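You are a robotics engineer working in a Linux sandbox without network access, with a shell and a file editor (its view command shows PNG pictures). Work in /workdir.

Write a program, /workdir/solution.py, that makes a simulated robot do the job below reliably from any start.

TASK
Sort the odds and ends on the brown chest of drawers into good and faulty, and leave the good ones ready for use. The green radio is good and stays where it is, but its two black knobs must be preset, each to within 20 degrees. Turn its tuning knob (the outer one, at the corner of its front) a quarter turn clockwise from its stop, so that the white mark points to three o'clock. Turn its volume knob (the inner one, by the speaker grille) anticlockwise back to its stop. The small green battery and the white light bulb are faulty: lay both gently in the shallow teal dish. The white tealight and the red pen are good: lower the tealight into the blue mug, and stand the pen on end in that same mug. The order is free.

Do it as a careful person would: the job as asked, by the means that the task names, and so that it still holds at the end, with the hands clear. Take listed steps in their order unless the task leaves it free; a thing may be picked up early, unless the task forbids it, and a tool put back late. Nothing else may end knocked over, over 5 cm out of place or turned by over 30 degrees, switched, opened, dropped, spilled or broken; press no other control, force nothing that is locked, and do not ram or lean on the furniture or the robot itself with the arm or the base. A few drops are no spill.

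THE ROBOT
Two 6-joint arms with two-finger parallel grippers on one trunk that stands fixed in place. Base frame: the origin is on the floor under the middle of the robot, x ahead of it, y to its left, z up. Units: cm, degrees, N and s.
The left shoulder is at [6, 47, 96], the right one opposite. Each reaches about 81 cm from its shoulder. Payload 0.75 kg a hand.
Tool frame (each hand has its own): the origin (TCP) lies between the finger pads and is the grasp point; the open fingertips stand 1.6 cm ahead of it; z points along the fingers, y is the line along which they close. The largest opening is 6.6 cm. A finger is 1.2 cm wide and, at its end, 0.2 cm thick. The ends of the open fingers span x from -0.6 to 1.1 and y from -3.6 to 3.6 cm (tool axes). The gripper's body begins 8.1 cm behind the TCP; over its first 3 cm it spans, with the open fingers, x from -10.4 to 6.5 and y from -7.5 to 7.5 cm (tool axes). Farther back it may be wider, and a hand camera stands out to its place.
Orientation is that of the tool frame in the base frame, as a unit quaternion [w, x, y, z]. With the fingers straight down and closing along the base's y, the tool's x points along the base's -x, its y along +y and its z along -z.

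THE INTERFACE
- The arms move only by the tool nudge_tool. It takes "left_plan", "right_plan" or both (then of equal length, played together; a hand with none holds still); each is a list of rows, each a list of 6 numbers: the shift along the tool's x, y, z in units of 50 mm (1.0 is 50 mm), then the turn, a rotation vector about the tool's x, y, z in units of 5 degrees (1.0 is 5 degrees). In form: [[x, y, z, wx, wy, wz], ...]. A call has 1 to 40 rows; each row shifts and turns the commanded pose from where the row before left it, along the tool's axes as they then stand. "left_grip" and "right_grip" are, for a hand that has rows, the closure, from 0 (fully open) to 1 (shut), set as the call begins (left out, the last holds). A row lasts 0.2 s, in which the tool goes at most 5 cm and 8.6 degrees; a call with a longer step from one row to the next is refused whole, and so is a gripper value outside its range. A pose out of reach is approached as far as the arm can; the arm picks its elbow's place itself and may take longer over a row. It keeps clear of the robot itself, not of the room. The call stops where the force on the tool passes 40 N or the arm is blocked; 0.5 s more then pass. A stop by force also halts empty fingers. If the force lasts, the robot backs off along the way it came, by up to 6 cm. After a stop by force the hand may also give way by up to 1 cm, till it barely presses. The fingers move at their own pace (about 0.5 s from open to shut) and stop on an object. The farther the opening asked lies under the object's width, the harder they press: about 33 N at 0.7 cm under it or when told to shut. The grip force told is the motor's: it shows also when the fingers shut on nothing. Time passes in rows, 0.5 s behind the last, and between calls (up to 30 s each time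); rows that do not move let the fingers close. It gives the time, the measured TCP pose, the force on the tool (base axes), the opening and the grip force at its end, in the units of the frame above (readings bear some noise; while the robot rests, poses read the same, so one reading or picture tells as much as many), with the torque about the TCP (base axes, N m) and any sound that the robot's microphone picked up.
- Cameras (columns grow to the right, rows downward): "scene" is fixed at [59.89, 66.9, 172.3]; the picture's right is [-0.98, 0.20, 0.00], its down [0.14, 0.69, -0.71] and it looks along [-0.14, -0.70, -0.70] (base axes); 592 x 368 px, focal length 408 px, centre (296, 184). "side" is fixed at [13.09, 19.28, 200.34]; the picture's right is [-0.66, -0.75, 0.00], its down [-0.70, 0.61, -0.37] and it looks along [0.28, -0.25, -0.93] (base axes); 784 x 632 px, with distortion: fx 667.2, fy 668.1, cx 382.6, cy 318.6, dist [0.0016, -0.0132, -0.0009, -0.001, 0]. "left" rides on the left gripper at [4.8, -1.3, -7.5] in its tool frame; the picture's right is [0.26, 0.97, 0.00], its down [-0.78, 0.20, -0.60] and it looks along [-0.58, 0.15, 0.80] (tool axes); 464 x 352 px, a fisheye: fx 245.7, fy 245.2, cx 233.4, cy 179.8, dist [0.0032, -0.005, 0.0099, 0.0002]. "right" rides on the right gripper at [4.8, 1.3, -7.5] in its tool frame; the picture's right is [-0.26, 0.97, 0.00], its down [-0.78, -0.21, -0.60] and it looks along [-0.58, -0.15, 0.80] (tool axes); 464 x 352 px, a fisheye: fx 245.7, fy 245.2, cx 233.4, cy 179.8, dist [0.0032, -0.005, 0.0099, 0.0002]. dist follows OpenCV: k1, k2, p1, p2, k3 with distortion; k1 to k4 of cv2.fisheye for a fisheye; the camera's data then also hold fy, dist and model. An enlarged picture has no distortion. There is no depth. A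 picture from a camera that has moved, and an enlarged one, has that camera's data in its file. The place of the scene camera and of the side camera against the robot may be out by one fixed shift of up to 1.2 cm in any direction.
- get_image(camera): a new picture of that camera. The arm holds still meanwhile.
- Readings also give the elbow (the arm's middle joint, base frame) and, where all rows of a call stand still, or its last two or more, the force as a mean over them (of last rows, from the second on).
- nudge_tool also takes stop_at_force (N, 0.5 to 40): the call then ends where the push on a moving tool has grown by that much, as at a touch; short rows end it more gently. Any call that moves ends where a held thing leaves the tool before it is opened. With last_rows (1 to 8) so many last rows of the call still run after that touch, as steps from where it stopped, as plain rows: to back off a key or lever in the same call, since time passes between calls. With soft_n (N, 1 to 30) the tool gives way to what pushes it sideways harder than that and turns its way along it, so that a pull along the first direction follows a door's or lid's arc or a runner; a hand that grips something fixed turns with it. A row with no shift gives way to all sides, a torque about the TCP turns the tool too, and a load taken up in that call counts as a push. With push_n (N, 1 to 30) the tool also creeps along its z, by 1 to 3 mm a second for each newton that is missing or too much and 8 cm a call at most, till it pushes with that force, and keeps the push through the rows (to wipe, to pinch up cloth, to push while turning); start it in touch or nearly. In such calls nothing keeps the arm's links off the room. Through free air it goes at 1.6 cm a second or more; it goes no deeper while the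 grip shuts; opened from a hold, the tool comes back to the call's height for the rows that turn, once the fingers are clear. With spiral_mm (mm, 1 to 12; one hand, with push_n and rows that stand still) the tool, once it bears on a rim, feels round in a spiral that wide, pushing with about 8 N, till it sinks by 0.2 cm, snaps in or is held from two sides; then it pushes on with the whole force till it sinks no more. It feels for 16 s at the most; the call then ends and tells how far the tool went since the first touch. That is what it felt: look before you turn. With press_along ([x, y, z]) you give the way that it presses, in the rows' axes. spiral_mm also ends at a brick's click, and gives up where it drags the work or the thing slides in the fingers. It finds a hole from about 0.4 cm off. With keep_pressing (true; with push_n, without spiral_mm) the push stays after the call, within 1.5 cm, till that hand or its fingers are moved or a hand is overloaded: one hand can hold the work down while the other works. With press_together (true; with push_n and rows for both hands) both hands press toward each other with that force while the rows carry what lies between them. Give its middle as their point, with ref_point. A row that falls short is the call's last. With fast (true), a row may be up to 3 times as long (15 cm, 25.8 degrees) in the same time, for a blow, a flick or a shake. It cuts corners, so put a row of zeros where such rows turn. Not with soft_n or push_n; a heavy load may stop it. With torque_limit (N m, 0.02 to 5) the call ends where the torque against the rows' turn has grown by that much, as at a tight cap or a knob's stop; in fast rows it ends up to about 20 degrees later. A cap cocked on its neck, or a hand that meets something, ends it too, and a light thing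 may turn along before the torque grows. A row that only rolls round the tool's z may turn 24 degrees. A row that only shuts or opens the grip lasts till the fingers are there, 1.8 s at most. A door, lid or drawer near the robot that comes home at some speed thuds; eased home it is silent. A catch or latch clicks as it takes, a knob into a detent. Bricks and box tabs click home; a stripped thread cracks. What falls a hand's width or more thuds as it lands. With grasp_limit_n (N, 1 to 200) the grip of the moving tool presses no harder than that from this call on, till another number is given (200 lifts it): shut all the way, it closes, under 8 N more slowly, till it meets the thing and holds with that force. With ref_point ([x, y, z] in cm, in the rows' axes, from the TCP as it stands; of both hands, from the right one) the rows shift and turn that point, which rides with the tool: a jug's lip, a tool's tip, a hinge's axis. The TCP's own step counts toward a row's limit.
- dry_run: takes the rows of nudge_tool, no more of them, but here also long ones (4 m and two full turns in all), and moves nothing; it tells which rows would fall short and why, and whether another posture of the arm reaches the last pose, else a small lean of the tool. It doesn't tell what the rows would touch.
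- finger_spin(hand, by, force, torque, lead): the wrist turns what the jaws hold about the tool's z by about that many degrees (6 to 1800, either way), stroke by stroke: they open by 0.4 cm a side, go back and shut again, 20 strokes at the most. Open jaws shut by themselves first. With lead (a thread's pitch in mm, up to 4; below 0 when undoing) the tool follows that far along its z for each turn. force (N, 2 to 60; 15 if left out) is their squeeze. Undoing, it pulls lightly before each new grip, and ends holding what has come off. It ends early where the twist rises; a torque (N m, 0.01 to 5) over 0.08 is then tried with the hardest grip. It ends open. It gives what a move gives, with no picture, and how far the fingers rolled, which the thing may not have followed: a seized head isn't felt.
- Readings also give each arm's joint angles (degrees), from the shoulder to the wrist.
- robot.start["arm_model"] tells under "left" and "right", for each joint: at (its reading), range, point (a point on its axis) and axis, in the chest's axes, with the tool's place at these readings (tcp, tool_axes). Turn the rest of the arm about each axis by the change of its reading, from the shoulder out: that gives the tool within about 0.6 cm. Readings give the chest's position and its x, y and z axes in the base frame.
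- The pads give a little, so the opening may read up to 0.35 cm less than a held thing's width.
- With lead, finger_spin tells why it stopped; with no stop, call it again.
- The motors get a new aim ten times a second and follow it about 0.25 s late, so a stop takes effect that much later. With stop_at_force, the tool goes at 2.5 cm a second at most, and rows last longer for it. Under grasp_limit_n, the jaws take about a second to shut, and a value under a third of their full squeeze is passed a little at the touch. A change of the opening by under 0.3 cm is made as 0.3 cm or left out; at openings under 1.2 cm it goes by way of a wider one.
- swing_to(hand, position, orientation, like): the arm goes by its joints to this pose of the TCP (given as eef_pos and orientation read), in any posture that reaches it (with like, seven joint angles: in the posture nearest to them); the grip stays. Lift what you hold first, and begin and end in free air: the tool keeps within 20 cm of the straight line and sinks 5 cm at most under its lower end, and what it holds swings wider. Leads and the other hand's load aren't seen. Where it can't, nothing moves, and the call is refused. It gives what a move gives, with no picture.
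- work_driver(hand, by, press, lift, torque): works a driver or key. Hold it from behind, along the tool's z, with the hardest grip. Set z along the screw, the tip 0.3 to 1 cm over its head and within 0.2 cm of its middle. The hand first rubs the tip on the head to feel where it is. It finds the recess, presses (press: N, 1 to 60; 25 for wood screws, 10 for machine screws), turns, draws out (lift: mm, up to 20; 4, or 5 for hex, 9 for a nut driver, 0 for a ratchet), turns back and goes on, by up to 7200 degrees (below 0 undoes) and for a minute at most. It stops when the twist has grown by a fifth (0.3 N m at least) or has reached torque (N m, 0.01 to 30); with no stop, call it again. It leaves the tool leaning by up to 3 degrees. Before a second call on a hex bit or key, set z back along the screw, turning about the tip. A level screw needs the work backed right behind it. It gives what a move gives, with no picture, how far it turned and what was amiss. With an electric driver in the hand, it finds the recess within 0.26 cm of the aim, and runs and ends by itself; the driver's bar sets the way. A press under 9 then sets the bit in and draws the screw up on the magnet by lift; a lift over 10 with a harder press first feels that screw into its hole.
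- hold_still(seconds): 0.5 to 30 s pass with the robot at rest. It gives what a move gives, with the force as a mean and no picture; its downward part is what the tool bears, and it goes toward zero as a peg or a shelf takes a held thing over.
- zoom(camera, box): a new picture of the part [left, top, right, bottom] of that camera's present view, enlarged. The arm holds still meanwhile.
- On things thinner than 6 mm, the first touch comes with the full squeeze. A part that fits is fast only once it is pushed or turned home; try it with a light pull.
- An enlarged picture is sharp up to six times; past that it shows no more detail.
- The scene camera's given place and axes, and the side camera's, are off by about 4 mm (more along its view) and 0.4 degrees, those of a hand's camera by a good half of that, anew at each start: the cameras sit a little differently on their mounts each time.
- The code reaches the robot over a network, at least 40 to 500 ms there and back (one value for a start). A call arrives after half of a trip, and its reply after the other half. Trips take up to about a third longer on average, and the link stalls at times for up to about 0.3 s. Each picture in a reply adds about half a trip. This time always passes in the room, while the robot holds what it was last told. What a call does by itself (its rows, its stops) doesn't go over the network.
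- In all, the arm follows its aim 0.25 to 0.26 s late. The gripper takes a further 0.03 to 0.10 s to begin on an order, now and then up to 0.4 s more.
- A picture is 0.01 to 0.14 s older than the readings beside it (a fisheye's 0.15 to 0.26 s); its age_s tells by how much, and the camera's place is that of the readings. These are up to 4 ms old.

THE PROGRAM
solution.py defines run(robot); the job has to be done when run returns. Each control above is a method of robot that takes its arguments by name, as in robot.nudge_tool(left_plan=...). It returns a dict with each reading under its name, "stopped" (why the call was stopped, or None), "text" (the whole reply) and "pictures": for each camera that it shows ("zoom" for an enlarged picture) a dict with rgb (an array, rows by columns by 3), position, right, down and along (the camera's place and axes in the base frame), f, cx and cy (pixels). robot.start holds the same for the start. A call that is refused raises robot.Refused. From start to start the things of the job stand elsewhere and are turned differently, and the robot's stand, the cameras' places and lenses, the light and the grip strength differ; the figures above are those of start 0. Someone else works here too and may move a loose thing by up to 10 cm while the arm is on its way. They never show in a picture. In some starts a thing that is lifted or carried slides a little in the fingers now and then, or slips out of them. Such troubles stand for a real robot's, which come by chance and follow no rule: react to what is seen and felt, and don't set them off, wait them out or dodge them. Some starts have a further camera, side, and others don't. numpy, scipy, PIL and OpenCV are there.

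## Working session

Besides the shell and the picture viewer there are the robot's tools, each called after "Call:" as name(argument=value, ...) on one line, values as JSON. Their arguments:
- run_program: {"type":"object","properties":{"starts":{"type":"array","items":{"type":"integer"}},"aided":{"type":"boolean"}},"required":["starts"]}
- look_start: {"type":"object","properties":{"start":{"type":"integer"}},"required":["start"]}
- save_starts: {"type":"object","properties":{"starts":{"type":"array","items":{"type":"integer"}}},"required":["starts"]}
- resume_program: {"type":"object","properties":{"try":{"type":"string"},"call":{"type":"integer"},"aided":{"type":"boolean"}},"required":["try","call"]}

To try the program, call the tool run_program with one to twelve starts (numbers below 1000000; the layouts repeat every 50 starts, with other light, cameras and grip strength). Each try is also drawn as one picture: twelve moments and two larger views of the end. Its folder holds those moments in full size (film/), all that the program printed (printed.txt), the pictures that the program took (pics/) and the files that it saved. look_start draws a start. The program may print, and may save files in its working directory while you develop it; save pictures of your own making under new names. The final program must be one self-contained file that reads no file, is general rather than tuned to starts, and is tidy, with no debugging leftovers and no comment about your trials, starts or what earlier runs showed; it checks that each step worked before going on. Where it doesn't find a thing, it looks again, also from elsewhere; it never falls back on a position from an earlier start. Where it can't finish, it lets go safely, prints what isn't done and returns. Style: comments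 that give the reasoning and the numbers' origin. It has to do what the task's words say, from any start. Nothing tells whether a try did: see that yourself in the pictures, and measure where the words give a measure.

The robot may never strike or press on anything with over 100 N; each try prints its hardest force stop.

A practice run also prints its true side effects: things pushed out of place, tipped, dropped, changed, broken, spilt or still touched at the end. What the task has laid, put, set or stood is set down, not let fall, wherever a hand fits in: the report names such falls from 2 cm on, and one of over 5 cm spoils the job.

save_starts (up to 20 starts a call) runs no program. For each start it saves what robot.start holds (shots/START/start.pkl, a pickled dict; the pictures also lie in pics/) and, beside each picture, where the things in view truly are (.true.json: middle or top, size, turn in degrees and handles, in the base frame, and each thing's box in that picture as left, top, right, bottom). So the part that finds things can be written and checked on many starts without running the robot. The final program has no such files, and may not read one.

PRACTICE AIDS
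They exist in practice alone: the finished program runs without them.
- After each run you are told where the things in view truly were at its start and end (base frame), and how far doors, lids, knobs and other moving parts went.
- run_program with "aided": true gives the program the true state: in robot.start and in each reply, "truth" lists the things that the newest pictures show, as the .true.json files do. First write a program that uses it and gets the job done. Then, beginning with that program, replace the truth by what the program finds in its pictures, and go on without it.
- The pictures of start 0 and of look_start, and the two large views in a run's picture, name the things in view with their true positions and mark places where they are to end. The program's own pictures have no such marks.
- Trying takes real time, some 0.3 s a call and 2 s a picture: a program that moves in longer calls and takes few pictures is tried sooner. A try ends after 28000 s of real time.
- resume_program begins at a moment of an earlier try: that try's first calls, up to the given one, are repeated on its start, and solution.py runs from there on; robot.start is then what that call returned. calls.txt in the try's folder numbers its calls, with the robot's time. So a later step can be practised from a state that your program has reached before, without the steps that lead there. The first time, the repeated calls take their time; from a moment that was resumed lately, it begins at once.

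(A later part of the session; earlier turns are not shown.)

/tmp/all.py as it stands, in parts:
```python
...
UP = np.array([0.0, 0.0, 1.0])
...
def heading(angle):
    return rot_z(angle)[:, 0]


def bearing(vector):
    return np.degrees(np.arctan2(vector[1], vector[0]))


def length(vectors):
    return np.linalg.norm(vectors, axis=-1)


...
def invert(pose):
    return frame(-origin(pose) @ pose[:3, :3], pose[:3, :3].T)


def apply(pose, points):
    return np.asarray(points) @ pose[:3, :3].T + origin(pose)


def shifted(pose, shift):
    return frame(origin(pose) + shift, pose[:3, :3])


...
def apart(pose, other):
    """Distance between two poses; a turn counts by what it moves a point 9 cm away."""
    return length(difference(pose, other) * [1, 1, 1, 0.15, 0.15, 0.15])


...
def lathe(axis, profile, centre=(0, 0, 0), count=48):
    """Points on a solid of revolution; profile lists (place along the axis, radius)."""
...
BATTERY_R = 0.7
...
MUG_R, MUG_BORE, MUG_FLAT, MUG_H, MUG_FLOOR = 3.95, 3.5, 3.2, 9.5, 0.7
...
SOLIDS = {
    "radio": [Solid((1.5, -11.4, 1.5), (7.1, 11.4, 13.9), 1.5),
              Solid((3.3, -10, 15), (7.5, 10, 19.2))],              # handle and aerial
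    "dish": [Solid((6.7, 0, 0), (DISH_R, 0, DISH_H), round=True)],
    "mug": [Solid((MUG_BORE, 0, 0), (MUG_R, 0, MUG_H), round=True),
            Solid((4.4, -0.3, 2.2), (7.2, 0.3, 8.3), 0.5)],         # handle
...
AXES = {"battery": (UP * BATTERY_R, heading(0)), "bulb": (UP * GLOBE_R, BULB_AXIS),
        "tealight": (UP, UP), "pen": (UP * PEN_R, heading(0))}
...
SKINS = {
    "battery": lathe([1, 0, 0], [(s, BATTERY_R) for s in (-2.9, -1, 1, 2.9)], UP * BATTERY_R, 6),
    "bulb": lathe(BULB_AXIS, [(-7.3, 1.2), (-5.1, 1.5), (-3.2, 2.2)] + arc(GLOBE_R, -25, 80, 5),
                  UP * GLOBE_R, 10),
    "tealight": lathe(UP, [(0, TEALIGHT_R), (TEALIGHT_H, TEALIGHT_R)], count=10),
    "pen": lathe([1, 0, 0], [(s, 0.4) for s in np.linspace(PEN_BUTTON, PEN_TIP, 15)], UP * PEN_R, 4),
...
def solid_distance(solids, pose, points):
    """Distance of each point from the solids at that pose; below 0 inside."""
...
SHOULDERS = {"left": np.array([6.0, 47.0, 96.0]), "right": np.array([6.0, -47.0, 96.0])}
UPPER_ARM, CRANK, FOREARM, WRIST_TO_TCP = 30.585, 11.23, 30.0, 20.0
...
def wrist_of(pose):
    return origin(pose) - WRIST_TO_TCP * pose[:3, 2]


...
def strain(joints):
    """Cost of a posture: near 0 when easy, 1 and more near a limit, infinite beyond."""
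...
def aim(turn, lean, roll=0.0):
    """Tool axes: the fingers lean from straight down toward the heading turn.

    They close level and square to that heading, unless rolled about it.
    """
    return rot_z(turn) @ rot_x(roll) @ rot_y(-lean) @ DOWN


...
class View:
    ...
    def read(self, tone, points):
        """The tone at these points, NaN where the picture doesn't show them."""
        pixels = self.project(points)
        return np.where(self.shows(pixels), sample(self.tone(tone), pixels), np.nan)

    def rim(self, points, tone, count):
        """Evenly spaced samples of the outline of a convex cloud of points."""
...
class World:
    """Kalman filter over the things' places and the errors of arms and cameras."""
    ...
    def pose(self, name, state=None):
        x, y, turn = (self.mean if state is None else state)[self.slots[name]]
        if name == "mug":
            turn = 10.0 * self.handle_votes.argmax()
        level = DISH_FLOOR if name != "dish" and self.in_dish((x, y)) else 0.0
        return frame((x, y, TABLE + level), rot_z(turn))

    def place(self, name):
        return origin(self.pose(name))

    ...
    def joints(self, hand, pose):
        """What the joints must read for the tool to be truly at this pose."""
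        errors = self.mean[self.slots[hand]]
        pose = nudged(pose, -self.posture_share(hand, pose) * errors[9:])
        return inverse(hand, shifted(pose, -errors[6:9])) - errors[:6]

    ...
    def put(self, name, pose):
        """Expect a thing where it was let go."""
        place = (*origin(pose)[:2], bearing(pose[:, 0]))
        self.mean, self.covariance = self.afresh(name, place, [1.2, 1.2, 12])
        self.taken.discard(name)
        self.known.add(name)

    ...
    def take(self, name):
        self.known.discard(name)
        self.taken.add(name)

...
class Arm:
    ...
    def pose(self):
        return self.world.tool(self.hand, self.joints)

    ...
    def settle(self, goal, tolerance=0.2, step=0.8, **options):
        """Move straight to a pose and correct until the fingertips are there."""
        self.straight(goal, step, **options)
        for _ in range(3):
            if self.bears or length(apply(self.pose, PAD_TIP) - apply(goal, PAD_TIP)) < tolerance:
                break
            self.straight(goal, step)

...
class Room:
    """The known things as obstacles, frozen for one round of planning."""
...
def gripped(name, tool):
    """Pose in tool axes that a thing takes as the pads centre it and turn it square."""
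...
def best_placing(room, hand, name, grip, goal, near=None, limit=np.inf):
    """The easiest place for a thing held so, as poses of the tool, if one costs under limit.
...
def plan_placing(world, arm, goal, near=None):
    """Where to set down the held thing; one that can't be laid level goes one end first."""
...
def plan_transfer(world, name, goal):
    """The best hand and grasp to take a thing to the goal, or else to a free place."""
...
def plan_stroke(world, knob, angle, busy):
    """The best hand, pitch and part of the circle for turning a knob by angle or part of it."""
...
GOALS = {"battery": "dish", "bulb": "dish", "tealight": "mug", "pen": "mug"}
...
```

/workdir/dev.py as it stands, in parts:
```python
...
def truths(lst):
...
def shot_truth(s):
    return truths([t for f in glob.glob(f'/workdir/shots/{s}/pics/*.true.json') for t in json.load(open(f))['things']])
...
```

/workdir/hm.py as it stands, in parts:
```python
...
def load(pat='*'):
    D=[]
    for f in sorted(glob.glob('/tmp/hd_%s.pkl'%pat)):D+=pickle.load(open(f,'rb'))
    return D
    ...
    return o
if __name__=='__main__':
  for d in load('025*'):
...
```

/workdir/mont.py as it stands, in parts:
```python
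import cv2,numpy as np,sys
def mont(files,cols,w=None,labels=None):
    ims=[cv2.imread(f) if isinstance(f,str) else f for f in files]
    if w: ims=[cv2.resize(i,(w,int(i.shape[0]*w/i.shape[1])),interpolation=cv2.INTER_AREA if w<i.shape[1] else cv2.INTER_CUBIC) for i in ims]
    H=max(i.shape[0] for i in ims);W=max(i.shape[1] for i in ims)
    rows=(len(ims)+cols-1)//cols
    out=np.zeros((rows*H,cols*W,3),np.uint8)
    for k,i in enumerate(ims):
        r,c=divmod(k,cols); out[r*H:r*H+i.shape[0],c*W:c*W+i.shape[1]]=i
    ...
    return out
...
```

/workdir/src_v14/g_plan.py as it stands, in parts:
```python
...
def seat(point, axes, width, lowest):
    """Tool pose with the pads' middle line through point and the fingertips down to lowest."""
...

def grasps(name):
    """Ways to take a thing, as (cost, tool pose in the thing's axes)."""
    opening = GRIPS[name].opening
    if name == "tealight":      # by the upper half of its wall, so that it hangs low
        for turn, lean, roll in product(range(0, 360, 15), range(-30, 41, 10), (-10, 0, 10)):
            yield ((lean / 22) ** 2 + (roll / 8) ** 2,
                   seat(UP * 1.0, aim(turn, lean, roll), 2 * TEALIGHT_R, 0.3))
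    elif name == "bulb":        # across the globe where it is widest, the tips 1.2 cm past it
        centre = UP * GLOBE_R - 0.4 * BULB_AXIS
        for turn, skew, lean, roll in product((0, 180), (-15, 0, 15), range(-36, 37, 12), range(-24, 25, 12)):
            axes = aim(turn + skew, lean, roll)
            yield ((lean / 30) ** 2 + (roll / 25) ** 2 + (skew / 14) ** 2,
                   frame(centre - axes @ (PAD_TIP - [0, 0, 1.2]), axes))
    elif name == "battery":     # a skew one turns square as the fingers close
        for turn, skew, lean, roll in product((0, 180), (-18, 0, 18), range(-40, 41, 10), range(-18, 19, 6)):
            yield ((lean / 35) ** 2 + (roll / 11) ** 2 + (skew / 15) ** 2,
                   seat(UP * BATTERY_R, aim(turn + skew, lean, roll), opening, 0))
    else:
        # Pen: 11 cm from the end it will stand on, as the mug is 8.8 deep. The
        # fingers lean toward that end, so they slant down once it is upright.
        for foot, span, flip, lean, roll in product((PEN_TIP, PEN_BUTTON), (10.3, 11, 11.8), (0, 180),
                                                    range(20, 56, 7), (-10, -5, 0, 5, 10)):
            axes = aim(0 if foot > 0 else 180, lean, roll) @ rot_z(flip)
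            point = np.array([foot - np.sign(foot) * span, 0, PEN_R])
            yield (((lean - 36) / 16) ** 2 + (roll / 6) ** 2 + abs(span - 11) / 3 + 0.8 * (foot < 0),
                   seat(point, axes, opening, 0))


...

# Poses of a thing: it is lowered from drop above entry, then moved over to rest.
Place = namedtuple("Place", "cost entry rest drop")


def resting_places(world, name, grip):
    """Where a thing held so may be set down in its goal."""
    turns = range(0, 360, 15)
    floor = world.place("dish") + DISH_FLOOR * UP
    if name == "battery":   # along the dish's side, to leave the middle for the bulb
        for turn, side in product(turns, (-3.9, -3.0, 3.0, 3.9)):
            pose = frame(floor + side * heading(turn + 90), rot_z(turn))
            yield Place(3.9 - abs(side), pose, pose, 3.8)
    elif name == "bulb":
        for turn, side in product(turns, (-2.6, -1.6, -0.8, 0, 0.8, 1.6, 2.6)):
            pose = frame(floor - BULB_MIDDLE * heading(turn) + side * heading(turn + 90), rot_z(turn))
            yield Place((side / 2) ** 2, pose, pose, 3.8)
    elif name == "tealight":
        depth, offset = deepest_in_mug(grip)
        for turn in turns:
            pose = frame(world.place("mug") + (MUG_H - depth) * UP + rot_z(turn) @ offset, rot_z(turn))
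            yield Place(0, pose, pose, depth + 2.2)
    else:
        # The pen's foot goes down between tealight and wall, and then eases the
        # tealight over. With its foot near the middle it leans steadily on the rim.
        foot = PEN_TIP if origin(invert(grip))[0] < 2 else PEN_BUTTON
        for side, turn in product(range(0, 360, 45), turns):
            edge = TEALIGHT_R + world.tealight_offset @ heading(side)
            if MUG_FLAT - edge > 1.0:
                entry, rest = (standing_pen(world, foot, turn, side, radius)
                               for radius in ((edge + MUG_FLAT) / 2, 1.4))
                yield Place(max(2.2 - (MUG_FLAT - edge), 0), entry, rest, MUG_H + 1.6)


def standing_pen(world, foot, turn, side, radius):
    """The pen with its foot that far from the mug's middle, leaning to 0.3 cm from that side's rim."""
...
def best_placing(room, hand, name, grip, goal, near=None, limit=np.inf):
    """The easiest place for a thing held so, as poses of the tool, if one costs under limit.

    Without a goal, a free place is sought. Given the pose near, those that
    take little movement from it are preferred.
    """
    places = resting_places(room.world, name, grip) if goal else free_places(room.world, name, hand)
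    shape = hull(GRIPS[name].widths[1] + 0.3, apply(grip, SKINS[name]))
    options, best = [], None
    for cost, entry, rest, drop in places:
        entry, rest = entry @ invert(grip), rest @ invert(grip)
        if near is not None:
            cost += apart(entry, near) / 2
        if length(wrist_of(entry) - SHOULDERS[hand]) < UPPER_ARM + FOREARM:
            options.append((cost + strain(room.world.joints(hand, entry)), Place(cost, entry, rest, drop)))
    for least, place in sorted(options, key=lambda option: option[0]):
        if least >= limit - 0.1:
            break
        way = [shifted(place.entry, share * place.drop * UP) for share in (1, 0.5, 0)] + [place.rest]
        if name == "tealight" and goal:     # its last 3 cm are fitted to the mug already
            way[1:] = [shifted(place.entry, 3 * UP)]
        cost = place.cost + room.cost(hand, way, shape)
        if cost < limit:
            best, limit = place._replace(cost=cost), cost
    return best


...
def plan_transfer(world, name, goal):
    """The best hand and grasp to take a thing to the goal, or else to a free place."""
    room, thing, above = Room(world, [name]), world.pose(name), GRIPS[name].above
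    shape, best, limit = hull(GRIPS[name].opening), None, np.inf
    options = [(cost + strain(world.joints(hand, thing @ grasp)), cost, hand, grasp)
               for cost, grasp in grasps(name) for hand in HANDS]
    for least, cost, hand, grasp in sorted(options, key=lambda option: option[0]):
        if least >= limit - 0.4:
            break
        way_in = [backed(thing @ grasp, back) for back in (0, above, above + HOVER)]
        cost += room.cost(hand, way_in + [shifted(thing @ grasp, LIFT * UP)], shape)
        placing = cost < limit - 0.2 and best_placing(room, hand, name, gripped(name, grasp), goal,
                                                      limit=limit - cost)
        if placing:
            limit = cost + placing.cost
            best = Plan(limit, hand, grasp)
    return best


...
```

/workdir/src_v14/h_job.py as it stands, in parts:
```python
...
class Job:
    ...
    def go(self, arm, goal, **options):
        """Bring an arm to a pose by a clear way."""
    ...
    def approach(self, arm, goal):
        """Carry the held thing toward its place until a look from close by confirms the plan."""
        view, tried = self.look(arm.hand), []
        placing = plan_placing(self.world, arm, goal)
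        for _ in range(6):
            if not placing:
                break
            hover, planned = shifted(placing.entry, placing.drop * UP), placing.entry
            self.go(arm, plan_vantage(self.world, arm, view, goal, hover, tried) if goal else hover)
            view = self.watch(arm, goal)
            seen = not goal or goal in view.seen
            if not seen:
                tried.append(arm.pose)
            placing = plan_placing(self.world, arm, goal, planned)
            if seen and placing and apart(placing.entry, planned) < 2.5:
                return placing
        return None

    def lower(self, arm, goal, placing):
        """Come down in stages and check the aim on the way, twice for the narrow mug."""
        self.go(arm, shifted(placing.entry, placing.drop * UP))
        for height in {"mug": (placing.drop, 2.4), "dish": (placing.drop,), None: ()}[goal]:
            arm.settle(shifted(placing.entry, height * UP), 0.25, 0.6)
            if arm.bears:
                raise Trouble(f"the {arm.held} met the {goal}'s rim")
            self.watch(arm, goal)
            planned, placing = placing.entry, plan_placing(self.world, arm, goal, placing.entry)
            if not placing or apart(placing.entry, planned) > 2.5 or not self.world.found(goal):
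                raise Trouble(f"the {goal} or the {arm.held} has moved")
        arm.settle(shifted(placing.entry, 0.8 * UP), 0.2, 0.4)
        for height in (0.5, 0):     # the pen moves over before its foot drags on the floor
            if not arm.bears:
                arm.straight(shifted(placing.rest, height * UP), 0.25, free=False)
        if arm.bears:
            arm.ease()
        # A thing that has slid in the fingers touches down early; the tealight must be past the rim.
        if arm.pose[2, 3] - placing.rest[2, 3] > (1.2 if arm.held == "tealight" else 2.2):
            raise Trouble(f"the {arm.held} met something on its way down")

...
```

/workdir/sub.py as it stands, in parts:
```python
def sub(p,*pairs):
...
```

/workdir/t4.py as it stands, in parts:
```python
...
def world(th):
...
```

```bash
cd /workdir && ls runs/028_start37 runs/029_start37 && cat runs/028_start37/printed.txt | head -30; python3 - <<'E'
exec(open('dev.py').read())
for s in range(20):
    T=shot_truth(s)
    print(s,' | '.join('%s %.0f %.0f %.0f'%(n[:4],*T[n]) for n in ('radio','dish','mug','coaster','bulb','tealight','pen','battery') if n in T))
E
python3 mover.py 2>/dev/null | tail -50 | cut -c1-110
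```

```text
runs/028_start37:
calls.txt
film
film.png
pics
printed.txt
solution.py

runs/029_start37:
calls.txt
debug.txt
film
film.png
log.pkl
pics
printed.txt
solution.py
Trouble: no hand can take the pen.
Trouble: no hand can take the pen.
Trouble: no hand can take the pen.
Trouble: no hand can take the pen.
Trouble: no hand can take the pen.
Trouble: no hand can take the pen.
Trouble: no hand can take the pen.
Trouble: no hand can take the pen.
Not done: pen
0 radi 59 -3 0 | dish 60 -37 0 | mug 59 22 -72 | coas 41 26 0 | bulb 40 -42 -11 | teal 35 -1 0 | pen 43 10 121 | batt 48 -9 43
1 radi 54 12 0 | dish 51 -22 0 | mug 38 27 -16 | coas 36 41 0 | bulb 31 -16 148 | teal 34 1 0 | pen 37 11 136 | batt 41 1 63
2 radi 59 7 0 | dish 61 -26 0 | mug 64 31 -37 | coas 41 36 0 | bulb 35 -20 169 | teal 40 15 0 | pen 46 23 166 | batt 38 0 -168
3 radi 54 2 0 | dish 59 -26 0 | mug 46 19 -83 | coas 36 31 0 | bulb 37 -33 96 | teal 39 -3 0 | pen 38 12 -111 | batt 41 -11 136
4 radi 59 2 0 | dish 60 -29 0 | mug 60 21 -176 | coas 41 31 0 | bulb 38 -32 163 | teal 40 -10 0 | pen 43 15 41 | batt 54 -12 -144
5 radi 54 2 0 | dish 57 -30 0 | mug 50 23 88 | coas 36 31 0 | bulb 36 -33 83 | teal 41 7 0 | pen 37 15 0 | batt 45 -11 -39
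6 radi 54 2 0 | dish 63 -29 0 | mug 52 33 -167 | coas 36 31 0 | bulb 37 -28 -39 | teal 49 2 0 | pen 34 5 -3 | batt 44 -7 -43
7 radi 54 7 0 | dish 56 -21 0 | mug 49 30 -114 | coas 36 36 0 | bulb 36 -34 -25 | teal 39 7 0 | pen 42 14 0 | batt 34 -24 16
8 radi 54 2 0 | dish 56 -30 0 | mug 52 28 134 | coas 36 31 0 | bulb 36 -35 5 | teal 35 -1 0 | pen 50 19 -170 | batt 46 -7 53
9 radi 59 2 0 | dish 65 -30 0 | mug 57 28 117 | coas 41 31 0 | bulb 53 -28 -73 | teal 35 -1 0 | pen 40 20 154 | batt 36 -14 -92
10 radi 54 2 0 | dish 56 -31 0 | mug 53 28 -36 | coas 36 31 0 | bulb 37 -39 -146 | teal 37 -4 0 | pen 32 15 -50 | batt 30 -13 -52
11 radi 54 -3 0 | dish 55 -39 0 | mug 56 20 -100 | coas 36 26 0 | bulb 34 -20 -158 | teal 41 -8 0 | pen 42 6 -60 | batt 47 -16 59
12 radi 54 2 0 | dish 61 -31 0 | mug 60 25 30 | coas 36 31 0 | bulb 36 -34 91 | teal 46 -4 0 | pen 33 16 -101 | batt 37 -21 -168
13 radi 54 2 0 | dish 58 -30 0 | mug 37 16 5 | coas 36 31 0 | bulb 34 -36 -12 | teal 33 3 0 | pen 46 6 -130 | batt 37 -22 71
14 radi 59 -3 0 | dish 66 -34 0 | mug 56 26 62 | coas 41 26 0 | bulb 48 -33 -70 | teal 35 1 0 | pen 39 10 62 | batt 47 -10 -100
15 radi 54 2 0 | dish 48 -34 0 | mug 52 29 -111 | coas 36 31 0 | bulb 33 -38 -76 | teal 35 18 0 | pen 49 8 123 | batt 48 -8 -67
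16 radi 59 2 0 | dish 67 -27 0 | mug 62 21 -9 | coas 41 31 0 | bulb 52 -36 21 | teal 40 6 0 | pen 51 5 88 | batt 46 -10 -26
17 radi 54 -3 0 | dish 51 -36 0 | mug 53 22 -57 | coas 36 26 0 | bulb 31 -32 169 | teal 42 -2 0 | pen 31 17 -12 | batt 31 -12 -94
18 radi 59 -3 0 | dish 62 -37 0 | mug 65 20 -132 | coas 41 26 0 | bulb 35 -29 -109 | teal 44 11 0 | pen 45 -2 -90 | batt 39 -13 62
19 radi 54 -3 0 | dish 58 -32 0 | mug 49 25 96 | coas 36 26 0 | bulb 37 -39 -157 | teal 34 3 0 | pen 32 14 -5 | batt 31 -9 95
009_start1 65 66 tealight [-0.8 -9.6  0. ] hand dist before 8 after 3 grip 0.1 t 162.8
010_start12 146 147 pen [ 2.1 -6.   0. ] hand dist before 43 after 11 grip 0.0 t 350.0
010_start15 63 64 tealight [-1.  -7.1  0. ] hand dist before 8 after 3 grip 0.0 t 160.3
010_start9 64 65 tealight [ 4.  -4.7  0. ] hand dist before 9 after 4 grip 0.0 t 168.8
013_start212 151 152 pen [9.3 0.2 0. ] hand dist before 11 after 6 grip 0.0 t 386.6
013_start215 31 32 aa battery [-5.2 -2.2  0. ] hand dist before 18 after 18 grip 1.5 t 70.2
014_start304 66 67 tealight [-1.8 -8.7  0. ] hand dist before 9 after 4 grip 0.1 t 170.8
015_start301 37 38 teal dish [-3.6 -1.1  0. ] hand dist before 10 after 10 grip 17.8 t 75.7
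015_start303 96 97 aa battery [5.6 4.9 0. ] hand dist before 14 after 6 grip 19.2 t 222.6
015_start303 96 97 teal dish [6.3 5.  0. ] hand dist before 15 after 5 grip 19.2 t 222.6
015_start303 177 178 mug [-0.7  5.5  0. ] hand dist before 19 after 13 grip 0.0 t 401.3
015_start306 212 213 pen [ 2.  -4.6 -0.1] hand dist before 11 after 6 grip 0.0 t 548.7
016_start300 106 107 pen [-0.8 -5.1  0. ] hand dist before 11 after 10 grip 0.0 t 227.7
016_start302 83 84 light bulb [2.5 1.2 0. ] hand dist before 4 after 4 grip 2.7 t 174.9
016_start313 122 123 tealight [-1.5 -5.7  0. ] hand dist before 8 after 3 grip 0.1 t 262.7
017_start311 87 88 aa battery [ 3.4 -6.8  0. ] hand dist before 27 after 8 grip 0.1 t 175.1
017_start311 87 88 teal dish [ 3.9 -7.5  0. ] hand dist before 25 after 7 grip 0.1 t 175.1
017_start311 87 88 light bulb [ 20.8 -14.8   0. ] hand dist before 3 after 23 grip 0.1 t 175.1
017_start312 83 84 light bulb [2.7 0.  0. ] hand dist before 5 after 5 grip 0.1 t 195.6
017_start312 142 143 tealight [-3.1  4.4  0. ] hand dist before 24 after 8 grip 0.1 t 338.4
020_start404 72 73 tealight [9.3 1.9 0. ] hand dist before 64 after 9 grip 0.0 t 168.9
025_start73 162 163 pen [0.  5.  0.1] hand dist before 12 after 7 grip 0.0 t 360.0
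027_start126 74 75 tealight [-7.1  5.7  0. ] hand dist before 9 after 4 grip 0.0 t 167.7
027_start170 71 72 tealight [ 7.4 -1.   0. ] hand dist before 46 after 9 grip 0.0 t 180.1
027_start413 74 75 tealight [-0.2 -8.1  0. ] hand dist before 9 after 4 grip 0.1 t 181.3
027_start414 160 161 pen [ 0.9 -9.7 -0.1] hand dist before 10 after 7 grip 0.1 t 368.3
029_start30 75 76 tealight [-4.8  2.9  0. ] hand dist before 8 after 3 grip 0.0 t 157.8
112
```

```bash
cd /workdir && cat > mc.py <<'E'
# Monte-Carlo of the planner on made-up layouts like the seen ones, with the mover's shifts
exec(open('dev.py').read())
BASE=[shot_truth(s) for s in range(20)]
def pts(w,n):
    if n in SKINS: return apply(w.pose(n),SKINS[n])
    if n=='mug': return apply(w.pose(n),np.r_[lathe(UP,[(0,4),(5,4),(9,4)],count=16),[[7.6,0,5],[6,0,3],[6,0,8]]])
    if n=='dish': return apply(w.pose(n),lathe(UP,[(0,5.2),(1,6.6),(3,7.2)],count=24))
def free(w,n,gap=0.8):
    p=pts(w,n);r=w.place('radio')
    if p[:,0].min()<r[0]-26.5 or p[:,0].max()>r[0]+14.5: return False
    for o in w.known-{n}:
        q=p.copy()
        if o=='radio' and n in SKINS: q[:,2]+=2
        if solid_distance(SOLIDS[o],w.pose(o),q).min()<gap+(1 if o=='radio' else 0): return False
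        if o in('dish','mug','coaster') and length((p-w.place(o))[:,:2]).min()<{'dish':7.3,'mug':4,'coaster':5}[o]+gap: return False
    return True
def make(seed,moved=None):
    rng=np.random.default_rng(seed);w=World();T=BASE[rng.integers(20)];r=T['radio']
    for n in('radio','coaster'): w.mean[w.slots[n]]=T[n];w.known.add(n)
    for n in('dish','mug','bulb','battery','tealight','pen'):
        w.known.add(n)
        while 1:
            B=BASE[rng.integers(20)];p=B[n][:2]-B['radio'][:2]+r[:2]+rng.uniform(-2,2,2);y=rng.uniform(0,360)
            w.mean[w.slots[n]]=(*p,y if n not in('dish','tealight') else 0)
            if n=='mug':w.handle_votes[:]=0;w.handle_votes[int(y/10)]=1
            if free(w,n,1.5):break
    for n in moved or ():
        o=w.mean[w.slots[n]].copy()
        for k in range(50):
            w.mean[w.slots[n]]=o+rng.uniform(4,10)*heading(rng.uniform(0,360))
            if free(w,n):break
        else:w.mean[w.slots[n]]=o
    w.tealight_offset=rng.uniform(0,1.3)*heading(rng.uniform(0,360))
    return w
def rel(w,n): return '%s(%.0f %.0f %.0f)'%(n[:4],*(w.place(n)-w.place('radio'))[:2],bearing(w.pose(n)[:,0]))
def solve(w,n):
    """follow the job's logic with ideal moves; returns list of steps or None"""
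    steps=[]
    for k in range(3):
        p=plan_transfer(w,n,GOALS[n])
        if p: return steps+['%s%.1f'%(p.hand[0],p.cost)]
        p=plan_transfer(w,n,None)
        if not p: return steps+['NONE']
        g=gripped(n,p.grasp);w.take(n)
        class A: hand=p.hand;held=n;grip=g
        pl=plan_placing(w,A,None)
        if not pl: return steps+['NOPLACE']
        w.put(n,pl.rest@g);steps.append('aside %s%.1f'%(p.hand[0],p.cost))
    return steps+['LOOP']
if __name__=='__main__':
    n=sys.argv[1];bad=0;asides=0;N=0
    for seed in range(int(sys.argv[2]),int(sys.argv[3])):
        moved=[(),(n,),(n,),(GOALS.get(n,'mug'),),(n,GOALS.get(n,'mug'))][seed%5] if n!='knobs' else [(),('mug',),('pen',)][seed%3]
        w=make(seed,moved);t0=time.time()
        order=['battery','bulb','tealight','knobs','pen']
        for o in order[:order.index(n)]:
            if o=='battery' and n=='bulb':
                p=plan_transfer(w,o,'dish')
                if p:
                    pl=best_placing(Room(w,[o]),p.hand,o,gripped(o,p.grasp),'dish');w.put(o,pl.rest@gripped(o,p.grasp));continue
            w.known.discard(o)
        if n=='knobs':
            st=[plan_stroke(w,k,a,None) for k,a in(('tuning',45),('volume',-45))];s=['NONE' if x.hand is None else '%s%.1f'%(x.hand[0],x.cost) for x in st]
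            d=rel(w,'mug')+rel(w,'pen');isbad='NONE' in s
        else:
            d=' '.join(rel(w,o) for o in(n,GOALS[n]));s=solve(w,n);isbad=s[-1][0].isupper();asides+=len(s)>1
        N+=1;bad+=isbad
        if isbad or (len(s)>1 and n!='knobs') or '-v' in sys.argv: print(seed,moved,'radio',w.place('radio')[:2].round(),d,s,'%.0fs'%(time.time()-t0),flush=True)
    print(n,'N',N,'bad',bad,'asides',asides)
E
export OMP_NUM_THREADS=1 OPENBLAS_NUM_THREADS=1
(timeout 550 python3 mc.py pen 0 100 > /tmp/mc_pen.txt 2>&1 &) ; timeout 550 python3 mc.py tealight 0 100 > /tmp/mc_tea.txt 2>&1; sleep 5; cat /tmp/mc_pen.txt /tmp/mc_tea.txt
```

```text
6 ('pen',) radio [54.  2.] pen(-4 7 -87) mug(-1 27 110) ['NONE'] 1s
49 ('tealight', 'mug') radio [59. -3.] teal(-4 -6 0) mug(-4 20 -10) ['aside r2.7', 'l0.8'] 1s
tealight N 100 bad 0 asides 1
```

```bash
cd /workdir && export OMP_NUM_THREADS=1 OPENBLAS_NUM_THREADS=1; timeout 280 python3 mc.py battery 0 150 > /tmp/mc_bat.txt 2>&1; timeout 280 python3 mc.py bulb 0 150 > /tmp/mc_bulb.txt 2>&1; cat /tmp/mc_pen.txt /tmp/mc_bat.txt /tmp/mc_bulb.txt
```

```text
6 ('pen',) radio [54.  2.] pen(-4 7 -87) mug(-1 27 110) ['NONE'] 1s
18 ('mug',) radio [54. -3.] pen(-9 3 -141) mug(0 22 -160) ['aside r1.0', 'l3.0'] 9s
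39 ('pen', 'mug') radio [54. -3.] pen(-4 -3 -80) mug(2 32 80) ['NONE'] 1s
51 ('pen',) radio [54.  7.] pen(-3 8 90) mug(-3 27 -40) ['NONE'] 1s
pen N 100 bad 3 asides 1
102 ('battery',) radio [54.  2.] batt(-9 1 -27) dish(6 -27 0) ['aside l3.3', 'r1.0'] 2s
battery N 150 bad 0 asides 1
bulb N 150 bad 0 asides 0
```

```bash
cd /workdir && cat > w37.py <<'E'
exec(open('mc.py').read().split("if __name__")[0])
L=pickle.load(open('runs/029_start37/log.pkl','rb'))
T={}
for n,a,r in L:
    if not isinstance(r,str) and 'truth' in r: T.update(truths(r['truth']))
def w37():
    w=World()
    for n,t in T.items():
        if n in('tealight','battery','bulb'):continue
        w.mean[w.slots[n]]=t;w.known.add(n)
        if n=='mug':w.handle_votes[int(round(t[2]/10))%36]=1
    w.tealight_offset=np.array([0.5,0,0])
    return w
if __name__=='__main__':
    print(T);t0=time.time()
    print(solve(w37(),'pen'),time.time()-t0)
E
python3 w37.py; python3 mv.py 029_start37 | cut -c1-150; ls runs/029_start37/film
```

```text
{'radio': array([54. , 11.9,  0. ]), 'battery': array([ 53.4, -25.4, 149. ]), 'dish': array([ 54.8, -22.5,   0. ]), 'bulb': array([ 54.48, -20.27, 119.  ]), 'tealight': array([33.8, 29.3,  0. ]), 'mug': array([ 33.6,  29.4, -10. ]), 'pen': array([ 45.61,  17.92, -53.  ]), 'coaster': array([36., 41.,  0.])}
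['l6.2'] 0.36325526237487793
runs/029_start37
  24-25 aa battery [31.4 -9.7 86.7]+[-0.5 -0.1  0. ] tilt 34 hand [ 31. -10.  88.]
  87-88 tealight [33.8 29.3 93.9]+[ 0.   0.  -6.4] tilt 0 hand [34. 30. 95.]
00_0s.png
01_15s.png
02_41s.png
03_63s.png
04_85s.png
05_104s.png
06_133s.png
07_160s.png
08_195s.png
09_230s.png
10_277s.png
11_333s.png
```

```bash
cd /workdir && cat runs/029_start37/printed.txt | head; tail -20 runs/029_start37/debug.txt | cut -c1-220; cat zdev.py
```

```text
Trouble: no hand can take the pen.
Trouble: no hand can take the pen.
Trouble: no hand can take the pen.
Trouble: no hand can take the pen.
Trouble: no hand can take the pen.
Trouble: no hand can take the pen.
Trouble: no hand can take the pen.
Trouble: no hand can take the pen.
Not done: pen
 161 calls, cpu 23
#150 recover []
#151 transfer ['pen']
#151 pick ['pen']
Trouble: no hand can take the pen.
#151 recover []
#152 transfer ['pen']
#152 pick ['pen']
Trouble: no hand can take the pen.
#152 recover []
#153 transfer ['pen']
#153 pick ['pen']
Trouble: no hand can take the pen.
#153 recover []
#154 transfer ['pen']
#154 pick ['pen']
Trouble: no hand can take the pen.
#154 recover []
#155 transfer ['battery']
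#158 transfer ['bulb']
Not done: pen


# ======== development wrapper ========
import pickle as _pickle, sys as _sys, time as _time, traceback as _tb
_LOG = []
def _strip(r):
    r = dict(r)
    r["pictures"] = {c: {k: v for k, v in p.items() if k != "rgb"} for c, p in r.get("pictures", {}).items()}
    return r
class _Proxy:
    def __init__(s, robot):
        s._r = robot; s.start = robot.start; s.Refused = robot.Refused
        _LOG.append(("start", {}, _strip(robot.start)))
    def __getattr__(s, name):
        def call(**k):
            try:
                r = getattr(s._r, name)(**k)
            except s.Refused as e:
                _LOG.append((name, k, str(e))); raise
            _LOG.append((name, k, _strip(r)))
            return r
        return call
_run = run
def _trace(cls, names):
    for n in names:
        def mk(f, n=n):
            def g(self, *a, **k):
                print("#%d %s %s" % (len(_LOG), n, [getattr(x, "hand", x) for x in a if not isinstance(x, (np.ndarray, tuple)) and not callable(x)]), flush=True)
                return f(self, *a, **k)
            return g
        setattr(cls, n, mk(getattr(cls, n)))
_trace(Job, ["transfer", "pick", "set_down", "release", "preset_knobs", "stroke", "recover", "seen_in_mug"])
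def run(robot):
    out = _sys.stdout; _sys.stdout = open("debug.txt", "w"); t = _time.process_time()
    try:
        _run(_Proxy(robot))
    except Exception:
        _tb.print_exc(file=_sys.stdout)
    finally:
        _pickle.dump(_LOG, open("log.pkl", "wb")); _sys.stdout.close(); _sys.stdout = out
    print("".join(l for l in open("debug.txt") if not l.startswith("#"))[-700:], len(_LOG), "calls, cpu %.0f" % (_time.process_time() - t))

_pim = pen_in_mug
def pen_in_mug(view, world):
    cells = np.arange(-MUG_BORE, MUG_BORE, 0.1); points = block(cells, cells, [MUG_H])
    points = world.place("mug") + points[length(points[:, :2]) < MUG_BORE]
    print("# area", np.sum(view.read("redness", points) > 1.55) * 0.01)
    return _pim(view, world)
```

View /workdir/runs/029_start37/film/11_333s.png

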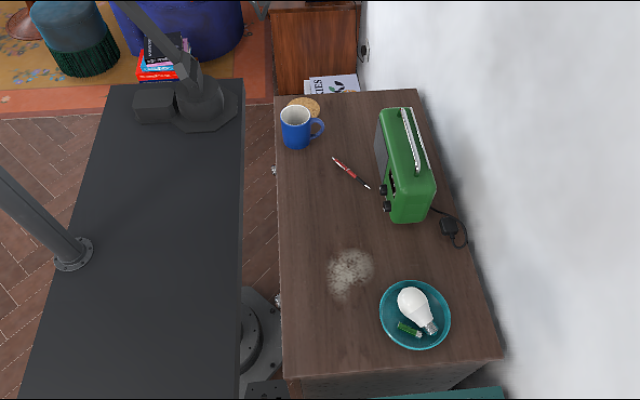

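```bash
cd /workdir && python3 - <<'E'
from sub import *
sub('g_plan.py',
('''def grasps(name):
    """Ways to take a thing, as (cost, tool pose in the thing's axes)."""''',
'''def grasps(name, goal):
    """Ways to take a thing to the goal or a free place, as (cost, tool pose in the thing's axes)."""'''),
('''    elif name == "battery":     # a skew one turns square as the fingers close
        for turn, skew, lean, roll in product((0, 180), (-18, 0, 18), range(-40, 41, 10), range(-18, 19, 6)):
            yield ((lean / 35) ** 2 + (roll / 11) ** 2 + (skew / 15) ** 2,
                   seat(UP * BATTERY_R, aim(turn + skew, lean, roll), opening, 0))
    else:
        # Pen: 11 cm from the end it will stand on, as the mug is 8.8 deep. The
        # fingers lean toward that end, so they slant down once it is upright.
''',
'''    elif name == "battery" or not goal:     # across the rod; a skew one turns square as the fingers close
        spots = [0] if name == "battery" else (-2.5, 0, 2.2, 4.4, 6.7)      # 2.5 cm or more from its ends
        for spot, turn, skew, lean, roll in product(spots, (0, 180), (-18, 0, 18),
                                                    range(-40, 41, 10), range(-18, 19, 6)):
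            yield ((lean / 35) ** 2 + (roll / 11) ** 2 + (skew / 15) ** 2 + abs(spot - np.mean(spots)) / 5,
                   seat(AXES[name][0] + [spot, 0, 0], aim(turn + skew, lean, roll), opening, 0))
    else:
        # Pen: 11 cm from the end it will stand on, as the mug is 8.8 deep. The
        # fingers lean toward that end, so they slant down once it is upright.
'''),
('for cost, grasp in grasps(name) for hand','for cost, grasp in grasps(name, goal) for hand'))
E
export OMP_NUM_THREADS=1 OPENBLAS_NUM_THREADS=1
(timeout 560 python3 mc.py pen 0 250 > /tmp/mc_pen.txt 2>&1 &) ; timeout 560 python3 mc.py pen 250 500 > /tmp/mc_pen2.txt 2>&1; sleep 15; cat /tmp/mc_pen.txt /tmp/mc_pen2.txt
```

```text
6 ('pen',) radio [54.  2.] pen(-4 7 -87) mug(-1 27 110) ['aside l4.1', 'l1.4'] 3s
18 ('mug',) radio [54. -3.] pen(-9 3 -141) mug(0 22 -160) ['aside r0.3', 'l2.2'] 8s
39 ('pen', 'mug') radio [54. -3.] pen(-4 -3 -80) mug(2 32 80) ['aside l4.7', 'l1.9'] 4s
51 ('pen',) radio [54.  7.] pen(-3 8 90) mug(-3 27 -40) ['aside l5.2', 'l2.7'] 7s
104 ('pen', 'mug') radio [59. -3.] pen(-11 6 -103) mug(-6 19 20) ['aside r0.9', 'l2.4'] 5s
107 ('pen',) radio [59.  7.] pen(-6 9 -100) mug(-3 26 -10) ['aside l3.0', 'l3.2'] 7s
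111 ('pen',) radio [59.  2.] pen(-18 22 -30) mug(-2 26 -20) ['aside l1.2', 'l3.0'] 8s
123 ('mug',) radio [59. -3.] pen(-8 2 60) mug(-7 30 90) ['aside r1.0', 'l3.3'] 9s
136 ('pen',) radio [54. -3.] pen(-9 -1 -145) mug(5 26 70) ['aside r0.2', 'l2.0'] 6s
255 () radio [54.  2.] pen(-9 4 74) mug(1 23 -140) ['aside l1.3', 'l2.9'] 9s
260 () radio [59. -3.] pen(-9 5 108) mug(-18 14 -160) ['aside r4.2', 'r2.5'] 5s
261 ('pen',) radio [59.  2.] pen(-16 -11 -161) mug(-3 30 130) ['aside r0.4', 'l2.1'] 7s
272 ('pen',) radio [59.  7.] pen(-10 3 -37) mug(-15 13 -10) ['aside l3.1', 'l1.9'] 4s
301 ('pen',) radio [59.  2.] pen(-5 -4 97) mug(-16 12 10) ['aside l4.3', 'r2.4'] 4s
308 ('mug',) radio [54.  2.] pen(-4 5 92) mug(1 25 -90) ['aside l4.2', 'l2.4'] 5s
318 ('mug',) radio [59.  7.] pen(-6 5 90) mug(-8 20 170) ['aside l3.4', 'l3.1'] 6s
364 ('pen', 'mug') radio [54. -3.] pen(-18 -6 18) mug(1 20 80) ['aside r0.6', 'l2.5'] 9s
372 ('pen',) radio [54. -3.] pen(-8 8 71) mug(-3 26 -60) ['aside r1.2', 'l3.7'] 6s
398 ('mug',) radio [59. -3.] pen(-8 4 128) mug(-13 17 0) ['aside l3.5', 'l2.7'] 6s
436 ('pen',) radio [59.  2.] pen(-10 -4 30) mug(1 24 -170) ['aside r0.7', 'l2.7'] 7s
```

```bash
cd /workdir && python3 - <<'E'
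from sub import *
sub('g_plan.py',
('''# Poses of a thing: it is lowered from drop above entry, then moved over to rest.
Place = namedtuple("Place", "cost entry rest drop")
''',
'''class Place(namedtuple("Place", "cost entry rest drop slant", defaults=[UP])):
    """Poses of a thing: it comes down the slant from drop above entry, then moves over to rest."""

    def above(self, height):
        return shifted(self.entry, height * self.slant)
'''),
('''        # The pen's foot goes down between tealight and wall, and then eases the
        # tealight over. With its foot near the middle it leans steadily on the rim.
''',
'''        # The pen's foot passes the rim well inside and slants out to the wall, so that
        # it doesn't land on the tealight's edge and tip it. Then it eases the tealight
        # over: with its foot near the middle the pen leans steadily on the rim.
'''),
('''            if MUG_FLAT - edge > 1.0:
                entry, rest = (standing_pen(world, foot, turn, side, radius)
                               for radius in ((edge + MUG_FLAT) / 2, 1.4))
                yield Place(max(2.2 - (MUG_FLAT - edge), 0), entry, rest, MUG_H + 1.6)
''',
'''            if MUG_FLAT - edge > 1.0:
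                entry, rest = (standing_pen(world, foot, turn, side, radius) for radius in (2.95, 1.4))
                yield Place(1.5 * max(edge - 1, 0), entry, rest, MUG_H + 1.6, UP - 0.13 * heading(side))
'''),
('''    for cost, entry, rest, drop in places:
        entry, rest = entry @ invert(grip), rest @ invert(grip)
        if near is not None:
            cost += apart(entry, near) / 2
        if length(wrist_of(entry) - SHOULDERS[hand]) < UPPER_ARM + FOREARM:
            options.append((cost + strain(room.world.joints(hand, entry)), Place(cost, entry, rest, drop)))
''',
'''    for place in places:
        entry, rest = place.entry @ invert(grip), place.rest @ invert(grip)
        if length(wrist_of(entry) - SHOULDERS[hand]) < UPPER_ARM + FOREARM:
            cost = place.cost + (0 if near is None else apart(entry, near) / 2)
            options.append((cost + strain(room.world.joints(hand, entry)),
                            place._replace(cost=cost, entry=entry, rest=rest)))
'''),
('''[shifted(place.entry, share * place.drop * UP) for share in (1, 0.5, 0)]''','''[place.above(share * place.drop) for share in (1, 0.5, 0.15)]'''),
('''[shifted(place.entry, 3 * UP)]''','''[place.above(3)]'''))
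sub('h_job.py',
('hover, planned = shifted(placing.entry, placing.drop * UP), placing.entry','hover, planned = placing.above(placing.drop), placing.entry'),
('self.go(arm, shifted(placing.entry, placing.drop * UP))','self.go(arm, placing.above(placing.drop))'),
('arm.settle(shifted(placing.entry, height * UP), 0.25, 0.6)','arm.settle(placing.above(height), 0.25, 0.6)'),
('arm.settle(shifted(placing.entry, 0.8 * UP), 0.2, 0.4)','arm.settle(placing.above(0.8), 0.2, 0.4)'))
E
grep -n "entry" src/*.py | cut -c1-170; ./mk.sh; awk 'length>110' src/*.py; cat pf.py pl.py; timeout 200 python3 mc.py pen 0 20 -v
```

```text
src/g_plan.py:152:class Place(namedtuple("Place", "cost entry rest drop slant", defaults=[UP])):
src/g_plan.py:153:    """Poses of a thing: it comes down the slant from drop above entry, then moves over to rest."""
src/g_plan.py:156:        return shifted(self.entry, height * self.slant)
src/g_plan.py:184:                entry, rest = (standing_pen(world, foot, turn, side, radius) for radius in (2.95, 1.4))
src/g_plan.py:185:                yield Place(1.5 * max(edge - 1, 0), entry, rest, MUG_H + 1.6, UP - 0.13 * heading(side))
src/g_plan.py:228:        entry, rest = place.entry @ invert(grip), place.rest @ invert(grip)
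src/g_plan.py:229:        if length(wrist_of(entry) - SHOULDERS[hand]) < UPPER_ARM + FOREARM:
src/g_plan.py:230:            cost = place.cost + (0 if near is None else apart(entry, near) / 2)
src/g_plan.py:231:            options.append((cost + strain(room.world.joints(hand, entry)),
src/g_plan.py:232:                            place._replace(cost=cost, entry=entry, rest=rest)))
src/h_job.py:217:            hover, planned = placing.above(placing.drop), placing.entry
src/h_job.py:224:            if seen and placing and apart(placing.entry, planned) < 2.5:
src/h_job.py:236:            planned, placing = placing.entry, plan_placing(self.world, arm, goal, placing.entry)
src/h_job.py:237:            if not placing or apart(placing.entry, planned) > 2.5 or not self.world.found(goal):
1847 solution.py
# believed against true foot of the held pen, relative to the mug
exec(open('rp.py').read().split("if __name__")[0])
out=[]
def hook(R,G,job,cam,v):
    a=job.busy
    if not(a and a.held=='pen' and cam in HANDS):return
    T={t['name']:t for t in R.truth() if 'centre' in t}
    if 'pen' not in T or 'mug' not in T:return
    P=a.pose@a.grip;foot=PEN_TIP if origin(invert(a.grip))[0]<2 else PEN_BUTTON
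    b=apply(P,(foot,0,PEN_R))-job.world.place('mug')
    if length(b[:2])>4 or b[2]>14:return
    t=T['pen'];m=np.r_[truths([T['mug']])['mug'][:2],TABLE]
    best=None
    th=np.radians(t['tilt']);s=np.sign(foot)
    # long axis: try both signs of the horizontal part
    c=np.array(t['centre'])-m
    d=heading(t['yaw'])*abs(np.cos(th))
    f=c+s*d*7.1-UP*7.1*abs(np.sin(th))
    e=f-b;ax=a.pose[:3,:3];y=unit(ax[:,1]*[1,1,0]);z=unit(ax[:,2]*[1,1,0]);mid=c-(apply(P,(2.15,0,PEN_R))-job.world.place('mug'))
    camside=np.sign((a.grip[:3,0]*s)[0])
    out.append('%s %d cam%+d foot%+d h%.1f r%.1f  err along %.1f across %.1f up %.1f | mid %.1f %.1f | tilt %d'%(R.dir[14:],R.i,camside,s,b[2],length(b[:2]),e@z,e@y,e[2],mid@z,mid@y,t['tilt']))
import io,contextlib
with contextlib.redirect_stdout(io.StringIO()):replay(sys.argv[1],hook)
print(*out[-2:],sep='\n')
exec(open('dev.py').read())
import re
for d in sorted(glob.glob('runs/0[12]*')):
    if d[5:8]<sys.argv[1] or not os.path.exists(d+'/log.pkl') or not os.path.exists(d+'/debug.txt'):continue
    L=pickle.load(open(d+'/log.pkl','rb'));t=open(d+'/debug.txt').read()
    k=[int(x) for x in re.findall(r"#(\d+) release \['\w+', 'mug'\]",t)]
    if len(k)<2 or 'truth' not in L[0][2]:continue
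    k=k[-1];o=[]
    def T(i,n):
        for j in range(i,0,-1):
            if isinstance(L[j][2],dict):
                for t in L[j][2].get('truth',[]):
                    if t['name']==n:return t
    h='left' if 'left_plan' in L[k][1] else 'right'
    m=T(len(L)-1,'mug');m=np.r_[truths([m])['mug'][:2],0]
    p=T(len(L)-1,'pen');p0=T(k-1,'pen')
    print(d[5:],'end z %.1f'%p['centre'][2],'r %.1f'%length((p['centre']-m)[:2]),'before z %.1f r %.1f'%(p0['centre'][2],length((p0['centre']-m)[:2])),
      [(len(L[i][1][h+'_plan']),L[i][2][h+'_ft_force'][2]) for i in range(k-4,k+1) if L[i][0]=='nudge_tool' and h+'_plan' in L[i][1]])
0 () radio [54. -3.] pen(-16 14 -138) mug(-6 18 -100) ['l3.0'] 4s
1 ('pen',) radio [59.  2.] pen(-20 -6 58) mug(1 20 140) ['l2.4'] 2s
2 ('pen',) radio [59.  2.] pen(-8 4 -176) mug(-1 30 10) ['l2.7'] 3s
3 ('mug',) radio [59.  2.] pen(-11 8 33) mug(7 22 50) ['l2.3'] 3s
4 ('pen', 'mug') radio [59. -3.] pen(-8 6 179) mug(-3 34 60) ['l2.2'] 2s
5 () radio [54.  2.] pen(-9 5 -177) mug(-17 17 -130) ['l5.4'] 1s
6 ('pen',) radio [54.  2.] pen(-4 7 -87) mug(-1 27 110) ['aside l4.1', 'l1.4'] 3s
7 ('pen',) radio [59. -3.] pen(-15 13 13) mug(-1 31 100) ['l2.5'] 5s
8 ('mug',) radio [59. -3.] pen(-21 13 6) mug(-6 28 80) ['l2.0'] 3s
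9 ('pen', 'mug') radio [54.  2.] pen(-16 11 -78) mug(0 32 -10) ['l2.4'] 5s
10 () radio [54.  2.] pen(-9 4 120) mug(-1 28 -70) ['l2.5'] 1s
11 ('pen',) radio [59.  7.] pen(-13 4 127) mug(0 24 40) ['l3.4'] 2s
12 ('pen',) radio [54.  2.] pen(-21 9 -85) mug(1 23 40) ['l2.1'] 3s
13 ('mug',) radio [54. -3.] pen(-14 -0 -80) mug(-15 15 0) ['r2.6'] 2s
14 ('pen', 'mug') radio [54.  2.] pen(-12 0 57) mug(9 20 140) ['l9.1'] 1s
15 () radio [59. -3.] pen(-14 13 -33) mug(-3 27 120) ['l2.3'] 1s
16 ('pen',) radio [54.  2.] pen(-11 0 50) mug(-2 27 -60) ['l7.3'] 2s
17 ('pen',) radio [59. -3.] pen(-19 17 -29) mug(-1 25 -140) ['l1.8'] 1s
18 ('mug',) radio [54. -3.] pen(-9 3 -141) mug(0 22 -160) ['aside r0.3', 'l2.6'] 8s
19 ('pen', 'mug') radio [54. -3.] pen(-19 9 40) mug(-4 21 -170) ['l2.0'] 3s
pen N 20 bad 0 asides 2
```

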